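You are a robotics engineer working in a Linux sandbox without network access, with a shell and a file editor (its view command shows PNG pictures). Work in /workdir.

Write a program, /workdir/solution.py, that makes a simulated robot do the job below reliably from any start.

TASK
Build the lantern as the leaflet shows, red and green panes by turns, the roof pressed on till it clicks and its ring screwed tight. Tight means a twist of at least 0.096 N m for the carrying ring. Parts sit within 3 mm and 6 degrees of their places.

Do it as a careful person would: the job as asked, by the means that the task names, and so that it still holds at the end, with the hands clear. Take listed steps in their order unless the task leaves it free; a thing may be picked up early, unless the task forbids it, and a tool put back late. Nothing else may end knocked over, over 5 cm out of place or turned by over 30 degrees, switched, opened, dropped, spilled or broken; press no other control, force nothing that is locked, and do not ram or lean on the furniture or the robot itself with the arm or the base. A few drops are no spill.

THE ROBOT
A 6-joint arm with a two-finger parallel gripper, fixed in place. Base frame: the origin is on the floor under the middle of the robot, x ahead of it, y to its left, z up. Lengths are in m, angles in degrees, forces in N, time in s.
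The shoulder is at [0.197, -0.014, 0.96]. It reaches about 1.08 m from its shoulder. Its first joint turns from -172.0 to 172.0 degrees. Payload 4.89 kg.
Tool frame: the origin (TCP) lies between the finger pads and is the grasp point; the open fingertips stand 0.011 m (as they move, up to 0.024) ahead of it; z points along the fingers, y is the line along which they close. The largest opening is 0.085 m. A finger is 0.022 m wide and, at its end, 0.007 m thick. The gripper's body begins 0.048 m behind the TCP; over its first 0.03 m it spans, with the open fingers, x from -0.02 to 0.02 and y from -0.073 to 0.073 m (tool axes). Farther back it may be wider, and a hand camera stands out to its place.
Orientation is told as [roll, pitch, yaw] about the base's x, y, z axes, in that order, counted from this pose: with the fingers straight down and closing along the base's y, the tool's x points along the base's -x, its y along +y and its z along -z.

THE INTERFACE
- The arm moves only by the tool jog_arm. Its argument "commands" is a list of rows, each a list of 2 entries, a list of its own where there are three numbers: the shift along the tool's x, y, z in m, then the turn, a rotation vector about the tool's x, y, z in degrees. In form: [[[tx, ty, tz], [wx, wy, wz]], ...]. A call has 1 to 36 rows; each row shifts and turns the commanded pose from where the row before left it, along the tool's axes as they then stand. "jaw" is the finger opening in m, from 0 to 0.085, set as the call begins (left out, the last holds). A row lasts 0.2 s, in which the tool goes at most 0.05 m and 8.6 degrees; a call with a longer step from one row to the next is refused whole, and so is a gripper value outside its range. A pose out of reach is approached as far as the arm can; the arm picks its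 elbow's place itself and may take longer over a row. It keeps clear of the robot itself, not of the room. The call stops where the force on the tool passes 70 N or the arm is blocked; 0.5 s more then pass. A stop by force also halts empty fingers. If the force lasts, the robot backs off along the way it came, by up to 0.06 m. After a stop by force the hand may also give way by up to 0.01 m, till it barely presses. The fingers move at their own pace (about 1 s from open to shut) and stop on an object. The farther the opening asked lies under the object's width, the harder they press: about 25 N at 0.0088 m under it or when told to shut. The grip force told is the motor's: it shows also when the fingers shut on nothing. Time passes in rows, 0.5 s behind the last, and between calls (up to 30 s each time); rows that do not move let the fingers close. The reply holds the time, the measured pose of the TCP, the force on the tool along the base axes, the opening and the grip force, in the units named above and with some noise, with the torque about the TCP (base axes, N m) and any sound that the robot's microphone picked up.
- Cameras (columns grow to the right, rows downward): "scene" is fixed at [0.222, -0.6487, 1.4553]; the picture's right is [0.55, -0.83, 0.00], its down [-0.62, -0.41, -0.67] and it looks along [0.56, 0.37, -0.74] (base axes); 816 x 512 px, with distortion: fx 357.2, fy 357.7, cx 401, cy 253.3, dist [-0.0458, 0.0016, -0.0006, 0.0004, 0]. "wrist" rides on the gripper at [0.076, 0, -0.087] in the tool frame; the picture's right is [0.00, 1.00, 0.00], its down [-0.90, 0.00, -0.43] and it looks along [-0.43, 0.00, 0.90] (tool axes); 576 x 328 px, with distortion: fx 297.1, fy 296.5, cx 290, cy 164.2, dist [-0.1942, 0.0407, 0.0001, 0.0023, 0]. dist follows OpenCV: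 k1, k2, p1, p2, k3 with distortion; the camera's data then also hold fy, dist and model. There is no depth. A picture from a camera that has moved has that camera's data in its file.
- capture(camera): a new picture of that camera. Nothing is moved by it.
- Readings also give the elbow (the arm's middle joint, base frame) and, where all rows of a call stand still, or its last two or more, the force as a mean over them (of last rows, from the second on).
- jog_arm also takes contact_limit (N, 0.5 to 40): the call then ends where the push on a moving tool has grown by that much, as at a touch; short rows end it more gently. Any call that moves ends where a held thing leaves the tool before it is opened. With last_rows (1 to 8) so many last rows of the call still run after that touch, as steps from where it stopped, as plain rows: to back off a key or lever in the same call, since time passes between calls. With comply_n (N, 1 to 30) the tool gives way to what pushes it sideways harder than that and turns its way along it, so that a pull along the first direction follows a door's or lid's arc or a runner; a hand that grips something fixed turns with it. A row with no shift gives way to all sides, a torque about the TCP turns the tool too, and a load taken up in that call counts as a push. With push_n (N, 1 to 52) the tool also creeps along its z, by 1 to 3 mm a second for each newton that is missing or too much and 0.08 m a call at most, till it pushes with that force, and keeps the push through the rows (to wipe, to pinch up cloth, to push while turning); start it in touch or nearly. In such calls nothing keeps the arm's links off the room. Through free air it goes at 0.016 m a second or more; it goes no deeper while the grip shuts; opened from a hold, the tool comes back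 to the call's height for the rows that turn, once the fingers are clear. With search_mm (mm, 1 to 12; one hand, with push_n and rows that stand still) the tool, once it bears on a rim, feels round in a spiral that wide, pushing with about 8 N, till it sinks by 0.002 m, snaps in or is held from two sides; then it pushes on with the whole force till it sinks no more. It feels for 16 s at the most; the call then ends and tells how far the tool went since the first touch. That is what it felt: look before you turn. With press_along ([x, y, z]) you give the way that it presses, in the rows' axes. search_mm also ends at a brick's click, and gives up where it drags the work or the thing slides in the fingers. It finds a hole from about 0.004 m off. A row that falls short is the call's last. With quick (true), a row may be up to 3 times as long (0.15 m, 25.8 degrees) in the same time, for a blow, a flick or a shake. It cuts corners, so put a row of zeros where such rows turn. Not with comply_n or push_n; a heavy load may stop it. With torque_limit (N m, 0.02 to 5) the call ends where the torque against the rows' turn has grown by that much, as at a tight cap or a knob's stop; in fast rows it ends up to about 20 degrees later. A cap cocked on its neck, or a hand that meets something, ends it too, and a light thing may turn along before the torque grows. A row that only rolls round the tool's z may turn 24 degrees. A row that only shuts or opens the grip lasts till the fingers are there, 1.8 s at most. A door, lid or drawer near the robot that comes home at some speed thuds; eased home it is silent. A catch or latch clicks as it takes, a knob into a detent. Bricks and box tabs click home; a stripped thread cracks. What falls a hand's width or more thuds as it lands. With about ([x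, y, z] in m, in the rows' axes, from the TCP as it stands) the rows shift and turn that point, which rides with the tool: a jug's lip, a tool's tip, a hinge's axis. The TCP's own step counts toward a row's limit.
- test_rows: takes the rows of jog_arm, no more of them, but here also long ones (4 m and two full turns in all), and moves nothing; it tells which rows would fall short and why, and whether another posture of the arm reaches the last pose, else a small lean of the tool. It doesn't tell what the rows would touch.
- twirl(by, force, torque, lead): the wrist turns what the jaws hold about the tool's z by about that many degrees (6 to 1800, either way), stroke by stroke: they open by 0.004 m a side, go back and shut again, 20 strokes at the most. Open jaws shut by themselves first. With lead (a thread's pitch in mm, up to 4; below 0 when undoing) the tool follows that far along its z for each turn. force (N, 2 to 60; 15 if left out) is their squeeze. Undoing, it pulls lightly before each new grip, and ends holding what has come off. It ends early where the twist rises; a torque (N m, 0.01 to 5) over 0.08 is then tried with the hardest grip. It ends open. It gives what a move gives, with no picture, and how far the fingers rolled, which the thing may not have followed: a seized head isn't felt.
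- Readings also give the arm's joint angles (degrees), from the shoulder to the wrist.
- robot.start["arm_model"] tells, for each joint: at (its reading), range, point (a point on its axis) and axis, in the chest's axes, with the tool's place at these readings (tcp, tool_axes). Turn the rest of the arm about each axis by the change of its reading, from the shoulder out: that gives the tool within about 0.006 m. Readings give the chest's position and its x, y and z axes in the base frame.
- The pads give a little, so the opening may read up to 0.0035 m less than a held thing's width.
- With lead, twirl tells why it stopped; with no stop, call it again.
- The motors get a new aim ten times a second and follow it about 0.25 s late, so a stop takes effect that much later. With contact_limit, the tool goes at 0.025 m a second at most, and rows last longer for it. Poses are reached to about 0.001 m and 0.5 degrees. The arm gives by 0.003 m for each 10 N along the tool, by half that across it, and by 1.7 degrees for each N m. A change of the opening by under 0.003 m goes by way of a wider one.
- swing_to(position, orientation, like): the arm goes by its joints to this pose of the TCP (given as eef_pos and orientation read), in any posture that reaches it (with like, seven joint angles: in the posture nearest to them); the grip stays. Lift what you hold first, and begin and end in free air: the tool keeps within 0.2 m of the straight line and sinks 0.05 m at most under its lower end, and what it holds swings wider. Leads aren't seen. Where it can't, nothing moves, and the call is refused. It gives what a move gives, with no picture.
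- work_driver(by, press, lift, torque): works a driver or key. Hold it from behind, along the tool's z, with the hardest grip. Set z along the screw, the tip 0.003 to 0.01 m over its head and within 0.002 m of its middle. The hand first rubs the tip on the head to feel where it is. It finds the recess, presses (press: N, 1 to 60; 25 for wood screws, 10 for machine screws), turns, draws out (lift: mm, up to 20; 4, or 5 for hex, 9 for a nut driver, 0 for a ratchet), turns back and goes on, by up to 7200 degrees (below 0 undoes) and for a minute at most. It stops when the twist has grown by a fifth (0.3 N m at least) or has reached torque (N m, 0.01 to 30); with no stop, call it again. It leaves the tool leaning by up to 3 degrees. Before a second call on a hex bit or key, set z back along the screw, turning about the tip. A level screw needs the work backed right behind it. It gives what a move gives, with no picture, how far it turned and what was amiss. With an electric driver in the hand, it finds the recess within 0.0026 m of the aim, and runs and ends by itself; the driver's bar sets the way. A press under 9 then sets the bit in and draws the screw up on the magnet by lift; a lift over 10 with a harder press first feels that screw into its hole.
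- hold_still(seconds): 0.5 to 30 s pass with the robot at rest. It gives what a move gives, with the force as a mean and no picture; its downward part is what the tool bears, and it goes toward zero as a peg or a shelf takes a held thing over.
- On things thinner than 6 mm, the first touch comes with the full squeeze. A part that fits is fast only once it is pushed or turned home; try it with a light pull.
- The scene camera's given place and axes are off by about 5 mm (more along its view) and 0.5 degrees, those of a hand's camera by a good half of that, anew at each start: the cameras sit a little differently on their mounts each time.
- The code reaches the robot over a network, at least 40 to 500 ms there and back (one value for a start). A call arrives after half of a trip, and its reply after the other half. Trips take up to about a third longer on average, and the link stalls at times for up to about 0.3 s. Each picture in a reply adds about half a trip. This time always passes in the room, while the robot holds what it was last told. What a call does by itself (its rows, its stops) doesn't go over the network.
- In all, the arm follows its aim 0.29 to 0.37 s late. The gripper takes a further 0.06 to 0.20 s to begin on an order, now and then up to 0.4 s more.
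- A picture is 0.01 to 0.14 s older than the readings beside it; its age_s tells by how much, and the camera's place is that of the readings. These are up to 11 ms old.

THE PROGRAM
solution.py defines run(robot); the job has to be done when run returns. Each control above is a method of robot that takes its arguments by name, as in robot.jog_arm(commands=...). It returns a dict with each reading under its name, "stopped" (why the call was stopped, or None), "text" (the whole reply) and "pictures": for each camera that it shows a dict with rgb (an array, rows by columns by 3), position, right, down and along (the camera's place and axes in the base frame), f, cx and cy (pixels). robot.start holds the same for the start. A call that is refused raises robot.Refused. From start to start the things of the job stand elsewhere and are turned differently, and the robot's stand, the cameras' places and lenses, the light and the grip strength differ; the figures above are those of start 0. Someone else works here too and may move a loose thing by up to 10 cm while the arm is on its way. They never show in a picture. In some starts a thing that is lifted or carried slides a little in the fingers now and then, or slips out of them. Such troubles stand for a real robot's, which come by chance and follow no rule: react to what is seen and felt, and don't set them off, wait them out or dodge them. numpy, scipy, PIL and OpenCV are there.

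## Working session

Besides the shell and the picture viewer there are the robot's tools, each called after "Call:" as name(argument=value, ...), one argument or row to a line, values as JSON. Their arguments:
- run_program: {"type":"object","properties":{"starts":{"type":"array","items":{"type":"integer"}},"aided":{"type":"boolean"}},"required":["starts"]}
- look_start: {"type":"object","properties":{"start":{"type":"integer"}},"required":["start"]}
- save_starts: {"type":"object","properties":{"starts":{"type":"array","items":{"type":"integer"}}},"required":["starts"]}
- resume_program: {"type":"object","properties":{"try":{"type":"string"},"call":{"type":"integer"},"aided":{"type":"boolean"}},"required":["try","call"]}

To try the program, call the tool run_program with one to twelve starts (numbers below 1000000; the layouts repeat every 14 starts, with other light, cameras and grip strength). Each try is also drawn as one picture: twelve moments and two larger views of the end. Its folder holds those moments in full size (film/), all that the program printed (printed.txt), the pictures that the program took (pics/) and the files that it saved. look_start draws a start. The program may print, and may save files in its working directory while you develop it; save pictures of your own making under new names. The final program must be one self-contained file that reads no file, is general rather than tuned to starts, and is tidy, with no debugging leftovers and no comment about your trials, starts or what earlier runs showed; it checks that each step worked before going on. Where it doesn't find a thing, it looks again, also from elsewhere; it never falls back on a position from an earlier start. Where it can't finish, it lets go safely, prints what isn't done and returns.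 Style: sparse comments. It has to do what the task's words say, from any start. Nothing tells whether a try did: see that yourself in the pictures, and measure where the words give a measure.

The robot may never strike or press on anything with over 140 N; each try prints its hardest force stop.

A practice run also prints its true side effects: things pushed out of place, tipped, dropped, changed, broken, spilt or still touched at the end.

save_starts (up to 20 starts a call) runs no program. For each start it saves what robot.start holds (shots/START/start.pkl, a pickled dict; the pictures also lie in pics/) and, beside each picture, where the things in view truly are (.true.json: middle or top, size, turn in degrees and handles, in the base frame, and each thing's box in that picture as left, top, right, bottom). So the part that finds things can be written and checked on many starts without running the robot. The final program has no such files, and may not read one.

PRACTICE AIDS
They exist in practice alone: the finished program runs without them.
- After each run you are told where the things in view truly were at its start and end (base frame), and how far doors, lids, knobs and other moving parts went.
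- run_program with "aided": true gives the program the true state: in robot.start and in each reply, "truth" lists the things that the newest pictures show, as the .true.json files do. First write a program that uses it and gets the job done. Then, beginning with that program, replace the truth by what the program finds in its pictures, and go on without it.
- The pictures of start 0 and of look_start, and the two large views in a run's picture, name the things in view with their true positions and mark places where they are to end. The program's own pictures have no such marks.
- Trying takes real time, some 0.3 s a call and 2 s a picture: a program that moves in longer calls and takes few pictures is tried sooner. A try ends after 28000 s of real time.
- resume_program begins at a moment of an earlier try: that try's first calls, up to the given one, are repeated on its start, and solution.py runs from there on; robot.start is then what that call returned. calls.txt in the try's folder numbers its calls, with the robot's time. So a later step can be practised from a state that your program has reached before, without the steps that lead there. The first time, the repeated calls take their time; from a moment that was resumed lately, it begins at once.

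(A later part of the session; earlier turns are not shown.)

```bash
cd /workdir && cat src/p4_job.py
```

```text
# Where each part is gripped: height on the part, how far behind the fingertips, opening to come with, width.
GRIPS = {"cup": (46, 13, 62, 43.6), "tea": (13.5, 5, 56, 38.1), "roof": (58, 5.5, 44, 25.5), "ring": (31, 15, 30, 6),
         "red": (52, 10, 16, 2.9), "green": (52, 10, 16, 2.9), "band": (20, 10, 16, 2.9)}
HOVER, MOST_LEAN, UPRIGHT_COST, LAID_COST = 45, 58, 13, 100
NO_OBSTACLES = np.zeros((0, 4))

# After a grasp that isn't the regular one, the part is set down and gripped anew.
Grasp = namedtuple("Grasp", "tool opening width regular")


class Thing:
    def __init__(self, kind, frame=None, rack=None):
        self.kind, self.rack = kind, rack
        self.frame = np.eye(4) if frame is None else frame
        self.shape, self.blockers, self.tried = SHAPES[kind], [], []
        self.hold = self.grasp = None

    @property
    def place(self):
        return at(self.frame)

    @property
    def upright(self):
        return tilt_of(self.frame) < 1.5

    def parts(self):
        return placed(self.frame, self.shape)


def backed(tool, distance):
    return tool @ pose((0, 0, -distance))


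def lean_of(tool):
    return 180 - tilt_of(tool)


def view_pose(target, distance, yaw, slant):
    """The pose from which the camera looks at the target, at that slant from upright."""
    return tool_pose(target, yaw, slant - 25.4) @ pose(-np.array([76 - 0.429 * distance, 0, 0.903 * distance - 87]))


def upright_grasps(point, behind, opening, width, yaws, most_lean=MOST_LEAN):
    """Grasps from above with their costs, the least leaning first."""
    options = [(abs(lean) + 10 * (lean != 0) + 0.04 * abs(wrap(yaw - bearing(point))), yaw, lean)
               for yaw in yaws for size in range(0, most_lean, 3) for lean in {size, -size}]
    for cost, yaw, lean in sorted(options):
        yield cost, Grasp(tool_pose(point, yaw, lean) @ pose((0, 0, behind - fingertip(width))), opening, width, True)


def fallen_holds(kind):
    """Ways to hold a fallen part: a point on it, the line along which the fingers close, its width there."""
    x, y, z = np.eye(3)
    height, _, _, width = GRIPS[kind]
    if kind in SHEETS:
        top = SHEETS[kind]
        return ([(x * side + z * level, y, width) for side in (0, -17, 17) for level in (height, top)]
                + [(z * level, x, SHEET_WIDTH) for level in (height, top, top / 2, 8)]
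                + [(x * side + z * top / 2, z, top) for side in (0, -17, 17)])
    if kind == "ring":
        return [(z * height, y, width)] + [(z * height, towards(angle)[[0, 2, 1]], HOOP_WIDTH)
                                           for angle in (0, -20, 20, -40, 40)]
    others = {"cup": [(54, width), (20.5, STEM_WIDTH)], "tea": [(TEA_HEIGHT, width)]}
    places = [(height, width)] + others.get(kind, [])
    return [(z * level, towards(angle), size) for level, size in places for angle in range(0, 180, 6)]


def low_grasp(point, across, lean, width, floor):
    """The tool's pose for fingers that close on the point along a line, their tips no lower than the floor."""
    down = across * across[2] - UP
    ahead = pose(turn=across * lean)[:3, :3] @ down / length(down)
    tool = np.eye(4)
    tool[:3, :3] = np.c_[np.cross(across, ahead), across, ahead]
    corner = apply(tool, (11 * np.clip(-4 * tool[2, 0], -1, 1), 0, fingertip(width)))
    inward = apply(tool, (0, 0, fingertip(width) - 10)) - corner
    tool[:3, 3] = point - corner - inward * np.clip((point[2] - floor) / inward[2], 0, 1)
    return raised(tool, max(floor - apply(tool, np.vstack(finger_shape(width)))[:, 2].min(), 0))


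def grounded(kind, frame):
    """A pose with the same attitude in which the part lies on the origin."""
    corners = np.vstack(placed(frame, BULK[kind]))
    return pose(-np.r_[corners[:, :2].mean(0), corners[:, 2].min()]) @ frame


def righted(thing, tool):
    """How the part is to rest after this grasp: upright or, if it was upside down, first on its side."""
    if tilt_of(thing.frame) < 135:
        return np.eye(4)
    turns = (pose(turn=tool[:3, 1] * angle) for angle in (90, -90))
    return grounded(thing.kind, min(turns, key=lambda turn: lean_of(turn @ tool)) @ thing.frame)


def fallen_grasps(thing):
    """Grasps with their costs; first come those that aren't tried yet and from which the hand can right the part."""
    floor, options = np.vstack(placed(thing.frame, BULK[thing.kind]))[:, 2].min(), []
    for point, line, width in fallen_holds(thing.kind):
        across = thing.frame[:3, :3] @ line
        if abs(across[2]) > np.sin(np.radians(MOST_LEAN)):
            continue
        for side, lean in product((1, -1), range(-55, 56, 5)):
            tool = low_grasp(apply(thing.frame, point), side * across, lean, width, floor)
            hold = inverse(thing.frame) @ tool
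            stood = righted(thing, tool) @ hold
            cost = max(lean_of(tool), lean_of(stood)) + 12 * (width > 10) + 10 * abs(across[2])
            if lean_of(stood) > MOST_LEAN or lowest(stood, hand_balls(width + 10)) < 2:
                cost = LAID_COST + lean_of(tool) + 30 * abs(across[2])
            cost += 25 * sum(length(at(tool) - at(old)) < 12 and tool[:3, 2] @ old[:3, 2] > 0.94 for old in thing.tried)
            if lean_of(tool) < MOST_LEAN and (width != STEM_WIDTH or abs(hold[2, 2]) < 0.15):
                options += [(cost + extra, Grasp(tool, width + play, width, False))
                            for extra, play in ((0, 18), (8, 10))]
    return sorted(options, key=lambda option: option[0])


class Bench:
    """What lies where on the table, and how the hand gets at it."""

    def __init__(self):
        self.table = self.base = None
        self.loose, self.racks, self.built, self.slots = [], [], [], []

    def fit(self, thing, shots, reaches=(10, 7, 5, 3, 2, 2), spread=6.0, least=0.4):
        """Corrects a standing thing's pose if the pictures bear it out."""
        frame, support = refine(shots, thing.shape, thing.frame, (spread, spread, 0, 0, 0, 15 * (thing.kind in PERIOD)),
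                                COLOURS[thing.kind], reaches, blockers=thing.blockers)
        if np.sort(support)[-2:].mean() < least:
            return False
        thing.frame = frame
        return True

    def detect(self, thing, shots, others, layer=None, shape=None):
        """Searches the whole table for a standing thing, leaving out what the others cover."""
        grid, parts, before = self.table.grid, [part for other in others for part in other.parts()], thing.frame
        masks = [shot[layer or COLOURS[thing.kind]] * (1 - shot.silhouette(parts, 3)) for shot in shots]
        allowed = self.table.allows(grid.places())
        yaws = np.arange(0, PERIOD.get(thing.kind, 1), {"rack": 5, "ring": 30}.get(thing.kind, 10))
        for _ in range(4):
            score, thing.frame = search(grid, shots, masks, probes(shape or thing.shape), self.table.z, yaws, allowed)
            if score < 0.35:
                break
            if thing is self.base and not self.racks:
                thing.frame, _ = refine(shots, thing.shape, thing.frame, (10, 10, 10, 0, 0, 20), calibrate=True)
                self.table.z = thing.place[2]
            if self.fit(thing, shots, (8, 5, 3, 2, 2)):
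                return True
            allowed &= length(grid.places() - thing.place[:2]) > 30
        thing.frame = before
        return False

    def take_stock(self, shots):
        """Finds every part of the kit; returns the name of the first that it misses."""
        self.table = Table(shots)
        self.base, self.loose, self.racks = Thing("base"), [], []
        if not self.detect(self.base, shots, []):
            return NAMES["base"]
        self.table.chart(shots)
        for kind in ("roof", "cup", "ring", "tea"):
            thing = Thing(kind)
            if not self.detect(thing, shots, [self.base] + self.loose):
                return NAMES[kind]
            self.loose.append(thing)
        for height in (PANE_HEIGHT, BAND_HEIGHT):
            rack, glass = Thing("rack"), height == PANE_HEIGHT
            rack.blockers = racked_shape(height)
            if not self.detect(rack, shots, self.things(), *(("glass", rack.blockers) if glass else ())):
                return "racks"
            self.racks.append(rack)
            for y in SLOTS:
                frame = rack.frame @ pose((0, y, SLOT_FLOOR))
                self.loose.append(Thing(pane_colour(shots, frame) if glass else "band", frame, rack))
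        kinds = [thing.kind for thing in self.loose]
        return None if kinds.count("red") == kinds.count("green") == 3 else "three red and three green panes"

    def refit(self, shots):
        """Fits everything anew, once the camera's mount and the table's height are known."""
        rise, self.table.z = self.base.place[2] - self.table.z, self.base.place[2]
        for thing in self.loose + self.racks:
            thing.frame = raised(thing.frame, rise)
        for thing in self.loose + self.racks:
            before = thing.frame
            if thing.kind not in SHEETS and thing.upright and self.fit(thing, shots):
                self.carry_along(thing, thing.frame @ inverse(before))

    def carry_along(self, rack, change):
        for sheet in self.loose:
            if sheet.rack is rack:
                sheet.frame = change @ sheet.frame

    def refresh(self, shots, skipped):
        """Corrects the places of the things that stand free; returns those that it saw."""
        seen = []
        for thing in [self.base] + self.loose:
            if thing is not skipped and (thing.kind in SHEETS or not thing.upright or self.fit(thing, shots)
                                         or self.detect(thing, shots, seen)):
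                seen.append(thing)
        return seen

    def things(self, *skipped):
        built = [Thing(thing.kind, self.base.frame @ thing.frame) for thing in self.built]
        return [thing for thing in [self.base] + built + self.loose + self.racks if thing not in skipped]

    def locate(self, thing, shots, grid, searched=()):
        return locate(thing.kind, shots, self.table, grid, [(t.kind, t.frame) for t in self.things(thing)], searched)

    def rest(self, thing, frame):
        """Takes over a fallen part's pose: set onto what bears it, a sheet with its foot where it last was."""
        if thing.kind in SHEETS:
            frame = min((frame, frame @ pose((0, 0, SHEETS[thing.kind]), (180, 0, 0))),
                        key=lambda f: length(at(f)[:2] - thing.place[:2]) - 200 * f[2, 2])
        foot = np.vstack(placed(frame, BULK[thing.kind]))[:, 2].min() - self.table.z
        gap = min((0, SLOT_FLOOR, RACK_HEIGHT) - foot, key=abs)
        thing.frame, thing.rack = raised(frame, gap * (abs(gap) < 3.5)), None

    def add(self, thing, local):
        self.loose.remove(thing)
        thing.frame = local
        self.built.append(thing)
        if thing.kind == "roof":
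            self.base.shape = self.base.shape + thing.parts()
        else:
            self.base.blockers = self.base.blockers + thing.parts()

    def obstacles(self, *skipped):
        parts = [part for thing in self.things(*skipped) for part in placed(thing.frame, BULK[thing.kind])]
        return np.vstack([columns(parts), self.table.leaflet_fence()])

    def best_grasp(self, options, obstacles, limit=np.inf):
        """The cheapest grasp that is within reach and has room."""
        best = None
        for cost, grasp in options:
            if cost >= limit:
                break
            tool, hand = grasp.tool, hand_balls(grasp.opening)
            if not all(Posture(t).possible for t in (tool, raised(tool, 20), backed(tool, HOVER))):
                continue
            room = min(clearance(backed(tool, distance), hand, obstacles) for distance in (0, HOVER / 2, HOVER))
            room = min(room, clearance(tool, hand_balls(grasp.width), obstacles) + 1.5)
            cost += 0.8 * max(12 - room, 0)
            if room > 1.5 and cost < limit and lowest(tool, hand, arm=True) > self.table.z:
                limit, best = cost, grasp
        return best

    def plan(self, thing, *skipped, limit=np.inf):
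        height, behind, opening, width = GRIPS[thing.kind]
        point = apply(thing.frame, UP * height)
        if not thing.upright:
            options = fallen_grasps(thing)
        elif thing.kind in SHEETS or thing.kind == "ring":
            options = upright_grasps(point, behind, opening, width, yaw_of(thing.frame) + np.array([0, 180]))
        else:
            yaws = bearing(point) + np.arange(0, 360, 10 if radius(point) < 980 else 5)
            options = upright_grasps(point, behind, opening, width, yaws)
        return self.best_grasp(options, self.obstacles(thing, *skipped), limit)

    def any_grasp(self, thing):
        return self.plan(thing) or thing.upright and self.best_grasp(fallen_grasps(thing), self.obstacles(thing))

    def lane(self, grasp):
        """The room that the hand needs for a grasp, as obstacles."""
        balls = np.vstack([all_balls(backed(grasp.tool, d), hand_balls(grasp.opening)) for d in (0, HOVER)])
        return balls[balls[:, 2] - balls[:, 3] < self.table.z + POST_TOP + 10][:, [0, 1, 3, 2]]

    def free_spots(self, size, obstacles, reach=SITE_RADIUS - 12):
        """Places within reach, with how much room each has beyond that radius."""
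        places = self.table.grid.places()[::4, ::4].reshape(-1, 2)
        near = (radius(places) > 560) & (radius(places) < reach)
        places = places[near & self.table.allows(places, size + 8)]
        return places, (length(places[:, None] - obstacles[:, :2]) - obstacles[:, 2]).min(1) - size

    def can_rest(self, thing, seat, obstacles, room, limit=UPRIGHT_COST):
        """Whether the hand can put the held part there, and take it again by a grasp that costs less than that."""
        tool, hand = seat @ inverse(thing.hold), hand_balls(thing.grasp.width + 10)
        return (Posture(tool).possible and Posture(backed(tool, HOVER)).possible
                and min(clearance(t, hand, obstacles) for t in (tool, backed(tool, HOVER))) > room
                and lowest(tool, hand, arm=True) > self.table.z - 4
                and self.plan(Thing(thing.kind, seat), thing, limit=limit))

    def empty_slot(self, sheet):
        """A slot for the held sheet from which an upright hand can take it."""
        obstacles = self.obstacles(sheet)
        for slot in sorted(self.slots, key=lambda s: radius(s.place)):
            seat = standing(slot.place, wrap(yaw_of(slot.frame), 180, yaw_of(sheet.frame)))
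            empty = all(length(other.place - slot.place) > 20 for other in self.loose if other is not sheet)
            if empty and self.can_rest(sheet, seat, obstacles, 4):
                return Thing(sheet.kind, seat, slot.rack)
        return None

    def resting_place(self, thing, avoid):
        """Where to right a held part for the next grasp; if the hand can't lean that far, where to lay it."""
        obstacles = self.obstacles(thing)
        places, room = self.free_spots(65 if thing.kind == "roof" else 28, np.vstack([obstacles, avoid]))
        order = np.argsort(length(places - thing.place[:2]) + 8 * np.maximum(60 - room, 0)
                           + 400 * ~self.table.allows(places, 100))
        for rest in [righted(thing, thing.grasp.tool)] + [grounded(thing.kind, thing.frame)] * (not thing.upright):
            rest = standing((0, 0, 0), -yaw_of(rest @ inverse(thing.hold))) @ rest
            tool, limit = rest @ inverse(thing.hold), UPRIGHT_COST if tilt_of(rest) < 1 else LAID_COST - 10
            if lean_of(tool) > MOST_LEAN + 1 or lowest(tool, hand_balls(thing.grasp.width + 10)) < -4:
                continue
            for k, turn in product(order[room[order] > 12][:900:3], sorted(range(-150, 181, 30), key=abs)):
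                seat = standing([*places[k], self.table.z], bearing(places[k]) + turn) @ rest
                if self.can_rest(thing, seat, obstacles, 8, limit):
                    return seat
        return None

    def good_sites(self, places, margin=0):
        """Whether the hand can work on the base, and at the racks, with the base at these places."""
        good = radius(places) < SITE_RADIUS - margin
        for sheet in self.loose:
            good &= sheet.rack is None or length(places[..., :2] - sheet.place[:2]) > 120 + margin
        return good

    def lanes(self):
        """The room that the hand needs for the parts that the base keeps it from."""
        lanes = [NO_OBSTACLES]
        for thing in self.loose:
            free = thing.rack is None and length((thing.place - self.base.place)[:2]) > CHANNEL
            grasp = free and not self.plan(thing) and self.plan(thing, self.base)
            if grasp:
                lanes.append(self.lane(grasp))
        return np.vstack(lanes)

    def choose_site(self, lanes, *skipped):
        """The base's shortest way out of these lanes or, if there are none, to a good place."""
        obstacles = self.obstacles(self.base, *skipped)
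        obstacles = obstacles[length(obstacles[:, :2] - self.base.place[:2]) > 60]
        places, room = self.free_spots(BASE_RADIUS, np.vstack([obstacles, lanes]), 960)
        good = (room > 12) & (self.good_sites(places, 12) | (len(lanes) > 0))
        for goal in sorted(places[good], key=lambda place: length(place - self.base.place[:2])):
            path = np.linspace(self.base.place[:2], goal, 16)
            gaps = length(path[:, None] - obstacles[:, :2]) - obstacles[:, 2] - BASE_RADIUS
            if (gaps >= np.minimum(gaps[0] - 0.5, 8)).all():
                return path
        raise Trouble("there is no room for the base within reach")

    def must_go_first(self, thing, path):
        """Whether the thing lies in the base's way, or could not be gripped once the base is at its end."""
        before, self.base.frame = self.base.frame, standing([*path[-1], self.table.z], yaw_of(self.base.frame))
        result = length(path - thing.place[:2]).min() < 110 or not self.plan(thing)
        self.base.frame = before
        return result

    def base_grasp(self, way):
        """A grasp on one of the base's posts that stays within reach, if possible the one that leads the way."""
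        obstacles = self.obstacles(self.base)
        for angle in sorted(yaw_of(self.base.frame) + np.arange(30, 390, 60), key=lambda a: -towards(a) @ way):
            point = self.base.place + towards(angle) * 61 + UP * 96
            options = ((cost, grasp) for cost, grasp in upright_grasps(point, 12, 34, 17, [angle + 180], 36)
                       if all(Posture(pose(way) @ backed(grasp.tool, d)).possible for d in (0, HOVER)))
            grasp = self.best_grasp(options, obstacles)
            if grasp:
                return grasp
        raise Trouble("there is no way to grip the base")
```

```bash
cd /workdir && cat src/p5_steps.py
```

```text
# The leaflet's steps: the part, its place in the base, the turns that suit it, the height of the rim that it passes.
SIDES = np.arange(0, 360, 60)
STEPS = ([("cup", pose(UP * FLOOR), SIDES + 90, PEG_TOP), ("tea", pose(UP * TEA_SEAT), SIDES + 90, FLOOR + CUP_HEIGHT)]
         + [(kind, standing(towards(angle) * CHANNEL + UP * height, angle + 90), (0, 180), POST_TOP)
            for kind, height, angles in (("red", FLOOR, SIDES[::2]), ("green", FLOOR, SIDES[1::2]),
                                         ("band", FLOOR + PANE_HEIGHT, SIDES)) for angle in angles]
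         + [("roof", pose(UP * ROOF_SEAT), SIDES, POST_TOP),
            ("ring", pose(UP * RING_START), np.arange(0, 360, 10), ROOF_SEAT + STUD_TOP)])
PECKS = [(0, 0, 0)] * 3 + [(0, 1.5, 0), (0, -1.5, 0), (0, 0, 0), (1.5, 0, 0), (-1.5, 0, 0)]
# The rounds of a search: the turn of a sweep over the table, if any, the slant of the close views, the score to reach.
SEARCHES = [(None, 38, 0.35), (None, 20, 0.3), (0, 32, 0.3), (9, 42, 0.26), (-9, 24, 0.26), (None, 28, 0.22)]
WIDE_REACHES = (16, 12, 8, 5, 3, 2, 2)
TIGHT = 0.15


class Job:
    def __init__(self, robot):
        self.arm, self.bench = Arm(robot), Bench()
        self.held, self.searches = None, 0

    # Looking

    def look(self):
        shot = self.arm.look()
        if self.held:
            shot.seen *= 1 - shot.silhouette(placed(shot.tool @ self.held.hold, self.held.shape), 6)
        return shot

    def sweep(self, shift):
        """Pictures of the whole table."""
        shots = []
        for distance, lean, angles in ((590, 0, (-66, -44, -22, 0)), (760, 6, (-6, -24, -42, -60))):
            for angle in np.add(angles, shift):
                self.arm.travel(tool_pose(polar(distance, angle, 1130), angle, lean), 1130, None if self.held else 85)
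                shots.append(self.look())
        return shots

    def views(self, target, distance, angles, least_height):
        """Pictures of a place from several sides, each given as a turn and a slant."""
        shots, leaflet = [], self.bench.table.leaflet_fence()
        for turn, slant in angles:
            for share in (1, 0.7, 0.4, 0):
                goal = view_pose(target, distance, bearing(target) + turn * share, slant)
                goal = within_reach(backed(goal, max(least_height - at(goal)[2], 0)))
                if (Posture(goal).stretch < STRETCH + 2 and abs(Posture(goal).roll) < ROLL_LIMIT
                        and clearance(goal, hand_balls(85), leaflet) > 3):
                    self.arm.travel(goal, self.safe_height() + 10, None if self.held else 85)
                    break
            shots.append(self.look())
        return shots

    def survey(self):
        for shift in (0, 9, -9):
            shots = self.sweep(shift)
            self.arm.eye.mount, self.arm.eye.wood = np.eye(4), wood_colour(shots)
            missing = self.bench.take_stock(shots)
            if not missing:
                return shots
        raise Trouble("could not find the " + missing)

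    def seek_base(self):
        for shift in (0, 9, -9):
            if self.bench.base in self.bench.refresh(self.sweep(shift), self.held):
                return
        raise Trouble("could not find the base")

    def measure_base(self, calibrate=False):
        """Close views of the base; they also tell how the camera sits on its mount."""
        base, eye = self.bench.base, self.arm.eye
        angles = ((-130, 25), (-60, 45), (0, 20), (60, 45), (130, 25))[::1 if calibrate else 2]
        for _ in range(3):
            shots, mount = self.views(base.place + UP * 60, 230, angles, self.safe_height() + 10), eye.mount
            frame, support = refine(shots, base.shape, base.frame, (10, 10, 10 * calibrate, 0, 0, 20),
                                    reaches=WIDE_REACHES, blockers=base.blockers, calibrate=calibrate)
            if support.min() > 0.3 and support.mean() > 0.5:
                base.frame = frame
                return
            eye.mount = mount
            self.seek_base()
        raise Trouble("could not measure the base")

    def base_stayed(self, shot):
        base = copy(self.bench.base)
        found = self.bench.fit(base, [shot], (5, 3, 2, 2), 2.0, 0.22)
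        before = self.bench.base.frame
        return found and length(base.place - at(before)) + length(turn_between(before, base.frame)) < 0.9

    def find(self, thing):
        """Looks for a part that fell or was moved: round its last place, then over the whole table."""
        bench, searched, best = self.bench, [], (0.0, None)
        for shift, slant, enough in SEARCHES:
            centre = thing.place
            if shift is not None:
                shots = self.sweep(shift)
                bench.refresh(shots, thing)
                plain, frame = bench.locate(thing, shots, bench.table.grid, searched)
                centre = at(frame) if plain > 0.15 else centre
            self.searches += 1
            angles = [(turn + (0, 18, -18)[self.searches % 3], slant) for turn in (-125, -45, 45, 125)]
            searched.append(np.r_[centre[:2], bench.table.z + 15])
            shots = self.views(searched[-1], 220, angles, self.safe_height() - 20)
            best = max(best, bench.locate(thing, shots, Grid(centre, 140, 2.5)), key=lambda result: result[0])
            if best[0] > enough:
                return bench.rest(thing, best[1])
        raise Trouble("could not find the " + NAMES[thing.kind])

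    def sight(self, thing):
        """Checks, from just above it, that a standing part is where it was; False if it is far off."""
        shot, before = self.look(), thing.frame
        if thing.kind in SHEETS:
            frame, plain = sight_sheet(shot, before, SHEETS[thing.kind], COLOURS[thing.kind], across=9, along=12)
            if plain < 0.4:
                raise Lost("it isn't where it stood")
            x, y, _ = at(inverse(before) @ frame)
            if thing.rack:
                change = pose(before[:3, 1] * y)
                thing.rack.frame = change @ thing.rack.frame
                self.bench.carry_along(thing.rack, change)
            thing.frame = before @ pose((x, y, 0))
        elif not self.bench.fit(thing, [shot], WIDE_REACHES):
            raise Lost("it isn't where it stood")
        return length(thing.place - at(before)) < 8

    def check_hold(self, shot):
        """Measures how the held part has slid in the fingers."""
        thing = self.held
        frame, colour = shot.tool @ thing.hold, COLOURS[thing.kind]
        if thing.kind in SHEETS:
            found, plain = sight_sheet(shot, frame, SHEETS[thing.kind], colour, along=6, down=16)
            seen = plain > 0.2
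        else:
            found, support = max((refine([shot], thing.shape, raised(frame, -drop), (1, 1, 3, 0, 0, 0), colour,
                                         (5, 3, 2, 2)) for drop in range(0, 17, 4)), key=lambda fit: fit[1][0])
            seen = support[0] > 0.3
        shift = at(inverse(frame) @ found) * seen
        thing.hold = thing.hold @ pose(np.sign(shift) * np.maximum(abs(shift) - 0.8, 0))

    # Handling

    def safe_height(self):
        """The TCP's height at which the fingers and what they hold pass over everything."""
        top = max(part[:, 2].max() for part in self.bench.base.parts())
        return top + 25 + (max(length(at(self.held.hold)), 24) if self.held else 24)

    def rise(self, least=0):
        self.arm.move(raised(self.arm.tool, max(self.safe_height() - at(self.arm.tool)[2], least)), 25)

    def close_on(self, grasp):
        """From the hover to the grasp, by touch, and shuts the fingers."""
        arm, slack = self.arm, 6 if grasp.width == STEM_WIDTH else max(1.6, grasp.width / 16)
        if not arm.move(backed(grasp.tool, 22), 8, contact_limit=8):
            arm.settle(backed(grasp.tool, 22), tolerance=0.6, tries=3)
            arm.feel(grasp.tool[:3, 2], [(22, 3)], 5)
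        # What lies flat leaves the tips little to hold: they start low, and rise while they shut on a rack's edge.
        for rise in [0] if grasp.regular else [-1.5, -0.3, 0.9, 2.1]:
            if length(at(arm.tool) - at(grasp.tool)) > 4:
                break
            arm.settle(raised(grasp.tool, rise), tolerance=0.7, tries=3 if grasp.regular else 1)
            excess = arm.grip() - grasp.width
            if abs(excess) < slack:
                return True
            arm.release(grasp.opening)
            if excess < 0:
                break
        arm.move(backed(grasp.tool, HOVER), 15)
        return False

    def grip(self, thing, sighted=True):
        for _ in range(4):
            grasp, before = self.bench.any_grasp(thing), thing.frame
            if not grasp:
                raise Trouble("there is no way to grip the " + NAMES[thing.kind])
            self.arm.travel(backed(grasp.tool, HOVER), self.safe_height(), grasp.opening)
            if not (sighted and grasp.regular) or self.sight(thing):
                break
        tool = thing.frame @ inverse(before) @ grasp.tool
        thing.tried.append(tool)
        if not self.close_on(grasp._replace(tool=tool)):
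            raise Lost("the fingers didn't find it")
        if thing.kind in ("cup", "tea") and thing.upright:
            thing.frame = standing(thing.place, yaw_of(tool))
        # The pads centre the part and turn it to themselves; they don't take up the hand's other errors.
        miss = at(inverse(self.arm.tool) @ tool) * (1, 0, 1)
        turn = turn_between(self.arm.tool, tool) * (0, 1, thing.kind == "roof")
        if thing.rack:
            self.bench.slots.append(copy(thing))
        thing.hold, thing.rack = pose(miss, turn) @ inverse(tool) @ thing.frame, None
        self.arm.holding, thing.grasp, self.held = self.arm.opening, grasp, thing

    def pick(self, thing):
        self.grip(thing)
        self.arm.move(raised(self.arm.tool, 20), 5)

    def let_go(self):
        thing, self.held = self.held, None
        thing.frame = self.arm.tool @ thing.hold
        self.arm.release(self.arm.opening + 10)

    def put_into_slot(self):
        """Puts the held sheet into an empty slot, where it can't topple. False if there is none that takes it."""
        sheet = self.held
        slot = self.bench.empty_slot(sheet)
        if not slot:
            return False
        self.arm.travel(raised(slot.frame @ inverse(sheet.hold), 30), self.safe_height())
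        self.check_hold(self.arm.look())
        if not self.lower_into(slot.frame, RACK_HEIGHT - SLOT_FLOOR):
            return False
        self.let_go()
        sheet.frame, sheet.rack = slot.frame, slot.rack
        self.arm.move(backed(self.arm.tool, HOVER), 10)
        return True

    def set_down(self, avoid=NO_OBSTACLES):
        thing = self.held
        if thing.kind in SHEETS and thing.grasp.regular and self.put_into_slot():
            return
        seat = self.bench.resting_place(thing, avoid)
        if seat is None:
            raise Trouble("there is no room to set the %s down" % NAMES[thing.kind])
        self.arm.travel(raised(seat @ inverse(thing.hold), 22), self.safe_height())
        self.arm.settle(raised(seat @ inverse(thing.hold), 22), tolerance=1, tries=3)
        self.arm.feel(-UP, [(10, 3), (18, 1.5)], 3)
        self.let_go()
        thing.frame = seat
        self.arm.move(backed(self.arm.tool, HOVER), 10)
        if not thing.upright:
            self.find(thing)

    def set_aside(self, thing, avoid):
        try:
            self.pick(thing)
            self.set_down(avoid)
        except Lost:
            self.recover(thing)

    def clear_way(self, thing):
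        """Sets aside any loose part that keeps the hand from this one."""
        bench = self.bench
        for other in sorted(bench.loose, key=lambda t: length(t.place - thing.place)) * 2:
            if bench.any_grasp(thing):
                return
            grasp = other.kind not in SHEETS and other is not thing and bench.plan(thing, other)
            if grasp and bench.any_grasp(other):
                self.set_aside(other, bench.lane(grasp))

    def take(self, thing):
        """Ends with the part upright in an upright hand, after setting it down nearer if need be."""
        self.clear_way(thing)
        for _ in range(5):
            self.pick(thing)
            if thing.grasp.regular and lean_of(self.arm.tool) < 2:
                return
            self.set_down()
        raise Trouble("the %s stays out of reach" % NAMES[thing.kind])

    def recover(self, thing, seat=None):
        """Looks for a lost part. One that fell right over its seat, or over where it stood, is first tried there."""
        if self.held:
            before = thing.frame
            self.let_go()
            guided = thing.kind not in SHEETS or thing.place[2] < self.bench.table.z + POST_TOP - 2
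            if seat is not None and guided and length(thing.place[:2] - seat[:2]) < 3:
                thing.frame = standing(seat, yaw_of(thing.frame))
                return
            guided = thing.kind not in SHEETS or thing.place[2] < at(before)[2] + 22
            if guided and tilt_of(before) < 1.5 and length(thing.place[:2] - at(before)[:2]) < 6:
                thing.frame = before
                return
        self.find(thing)

    def drag_base(self, goal):
        arm, base = self.arm, self.bench.base
        before, way = base.frame, np.r_[goal - base.place[:2], 0]
        grasp = self.bench.base_grasp(way)
        arm.travel(backed(grasp.tool, HOVER), self.safe_height(), grasp.opening)
        if not self.bench.fit(base, [self.look()]):
            return self.seek_base()
        grasp = grasp._replace(tool=base.frame @ inverse(before) @ grasp.tool)
        if length(base.place - at(before)) < 8 and self.close_on(grasp):
            start = at(arm.tool)
            arm.feel(way / length(way), [(length(way), 5)], 15)
            base.frame = pose((at(arm.tool) - start) * (1, 1, 0)) @ base.frame
            arm.release(30)
            arm.move(backed(arm.tool, HOVER), 15)
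            if not self.bench.fit(base, [self.look()], WIDE_REACHES):
                self.seek_base()

    def place_base(self):
        """Slides the base to where the hand gets at it and at the parts. True if anything had to be moved."""
        bench = self.bench
        for attempt in range(10):
            lanes = bench.lanes()
            if bench.good_sites(bench.base.place) and not len(lanes):
                return attempt > 0
            small = [thing for thing in bench.loose if thing.kind in ("cup", "tea", "ring") and bench.plan(thing)]
            path = bench.choose_site(lanes, *small)
            first = [thing for thing in small if bench.must_go_first(thing, path)]
            if not first:
                self.drag_base(path[-1])
                continue
            track = np.c_[path, np.tile((BASE_RADIUS + 10, 0), (len(path), 1))]
            self.set_aside(min(first, key=lambda t: radius(t.place)), np.vstack([lanes, track]))
        raise Trouble("could not bring the base within reach")

    def lower_into(self, seat, entry):
        """Lowers the held part to its seat, past a rim that lies so much higher. True if it came to rest there."""
        arm, thing = self.arm, self.held

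        def left():
            return at(arm.tool @ thing.hold)[2] - at(seat)[2]

        arm.settle(raised(seat @ inverse(thing.hold), entry + 9), length(at(thing.hold)))
        if thing.kind == "ring":
            # The thread jerks the ring down as it takes; in a hard grip that would unlatch the roof.
            arm.ease_grip(4.5)
        quick = max(entry - 12, 0)
        met = arm.feel(-UP, [(15, 2), (quick, 5), (entry - quick + 1, 2)], 2 if thing.kind == "ring" else 4)
        if thing.kind in SHEETS:
            if left() > entry - 2.5:
                self.check_hold(arm.look())
            if abs(left() - entry) < 2.5:
                arm.jog([STILL] * 3, push_n=6, search_mm=4, press_along=list(-UP @ arm.tool[:3, :3]))
            if 1.5 < left() < entry - 1:
                met = arm.feel(-UP, [(left() + 7, 3)], 7)
        if met and (left() > -5 if thing.kind == "ring" else left() < min(entry / 2, 9)):
            return True
        arm.move(raised(arm.tool, entry + 9 - left()), 5)
        arm.grip()
        return False

    def deliver(self, local, turns, entry):
        """Brings the held part into its place. False if it doesn't go in, or the base has left the hand's reach."""
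        arm, thing, base = self.arm, self.held, self.bench.base
        for measured in range(3):
            if thing.kind not in SHEETS:
                self.rise()
                self.check_hold(arm.look())
            seat = min((base.frame @ local @ standing((0, 0, 0), turn) for turn in turns),
                       key=lambda frame: abs(Posture(frame @ inverse(thing.hold)).roll))
            arm.travel(raised(seat @ inverse(thing.hold), entry + 20), self.safe_height())
            shot = None if thing.kind in ("roof", "ring") else self.look()
            if thing.kind in SHEETS:
                self.check_hold(shot)
            if shot is None or measured == 2 or self.base_stayed(shot):
                return self.lower_into(seat, entry)
            self.measure_base()
            if not self.bench.good_sites(base.place):
                return False

    def install(self, kind, local, turns, rim):
        """Takes the nearest part of that kind to its place in the base, and gets it back if it is lost."""
        arm, bench = self.arm, self.bench
        things = sorted((t for t in bench.loose if t.kind == kind), key=lambda t: radius(t.place))
        pecks = cycle(PECKS)
        for _ in range(12):
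            thing = next(filter(bench.any_grasp, things), things[0])
            try:
                if thing.upright and length(thing.place - at(bench.base.frame @ local)) < 3.5:
                    self.grip(thing, sighted=False)
                    if not arm.feel(-UP, [(9, 1.5)], 4):
                        continue
                else:
                    if self.place_base():
                        self.measure_base()
                    self.take(thing)
                    if not self.deliver(local @ pose(next(pecks)), turns, rim - at(local)[2]):
                        self.set_down()
                        self.measure_base()
                        continue
                if kind == "roof":
                    self.press_roof()
                if kind == "ring":
                    self.screw_ring()
                else:
                    self.let_go()
            except Lost:
                self.recover(thing, at(bench.base.frame @ local))
                continue
            self.rise(40)
            return bench.add(thing, standing(at(local), yaw_of(inverse(bench.base.frame) @ thing.frame)))
        raise Trouble("could not fit the " + NAMES[kind])

    # The roof and its ring

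    def press_roof(self):
        """Presses the held roof on till it clicks, in the end with a wiggle."""
        wiggle = [[(0, 0, 0), (0, 0, turn)] for turn in (2, 2, -2, -2, -2, -2, 2, 2)]
        for force, rows in ((12, [STILL] * 6), (18, [STILL] * 6), (18, wiggle), (28, wiggle)):
            if not self.arm.latched:
                self.arm.jog(rows, push_n=force)
        if not self.arm.latched:
            raise Trouble("the roof doesn't click")

    def latch_roof_again(self):
        """Reaches past the ring for the roof's neck and presses it on."""
        arm, before = self.arm, self.arm.tool
        height, behind, _, width = GRIPS["roof"]
        arm.release(46)
        arm.settle(raised(before, self.bench.base.place[2] + ROOF_SEAT + height - behind + fingertip(width)
                          - at(before)[2]), tries=3)
        arm.grip()
        self.press_roof()
        arm.release(46)
        arm.settle(before, tries=3)

    def mean_twist(self, count=6):
        twists = []
        for _ in range(count):
            self.arm.jog([STILL])
            twists.append(self.arm.twist)
        return np.mean(twists)

    def tighten(self):
        """Turns the ring on with the hardest grip, leaning on the roof. True once the twist is enough."""
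        if self.arm.grip() < GRIPS["ring"][3] / 2:
            raise Lost("the ring isn't on its stud")
        for _ in range(12):
            self.arm.jog([[(0, 0, 0), (0, 0, 1.5)]] * 2, push_n=10)
            if self.mean_twist() > TIGHT:
                return True
        return False

    def screw_ring(self):
        """Runs the ring down by half turns with fingers that barely close on it, then tightens it."""
        arm, ring, (height, behind, _, width) = self.arm, self.held, GRIPS["ring"]
        centre = np.r_[at(arm.tool)[:2], self.bench.base.place[2] + RING_START + height - behind + fingertip(width)]
        ring.frame, self.held = arm.tool @ ring.hold, None
        for stroke in range(1, 17):
            if not arm.latched:
                self.latch_roof_again()
            if Posture(arm.tool).roll > 20:
                arm.release(46)
                arm.jog([[(0, 0, 0), (0, 0, -22.5)]] * 8)
                arm.settle(tool_pose(centre - UP * RING_PITCH * min(stroke / 2, 4), yaw_of(arm.tool)), tries=3)
            arm.release(9)
            rows = [[(0, 0, 0), (0, 0, 6)]] * round((90 - Posture(arm.tool).roll) / 6)
            if (arm.jog(rows, torque_limit=0.06) or stroke > 13) and self.tighten() and arm.latched:
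                return arm.release(46)
        raise Trouble("the ring doesn't get tight")

    def build(self):
        overview = self.survey()
        self.place_base()
        self.measure_base(calibrate=True)
        self.bench.refit(overview)
        for step in STEPS:
            self.install(*step)
        self.rise(60)

    def give_up(self):
        """Sets down what the hand holds and takes the hand away."""
        if self.held:
            try:
                self.set_down()
            except Lost:
                pass
            except Trouble:
                self.arm.holding = False
                self.arm.feel(-UP, [(250, 4)], 4)
        self.arm.release(self.arm.opening + 12)
        self.arm.move(raised(self.arm.tool, 100), 15)


def run(robot):
    job = Job(robot)
    try:
        job.build()
    except (Trouble, robot.Refused) as trouble:
        left = [NAMES[step[0]] for step in STEPS[len(job.bench.built):]]
        print("Stopped: %s. Not fitted: %s." % (trouble, ", ".join(left)))
        job.give_up()
```

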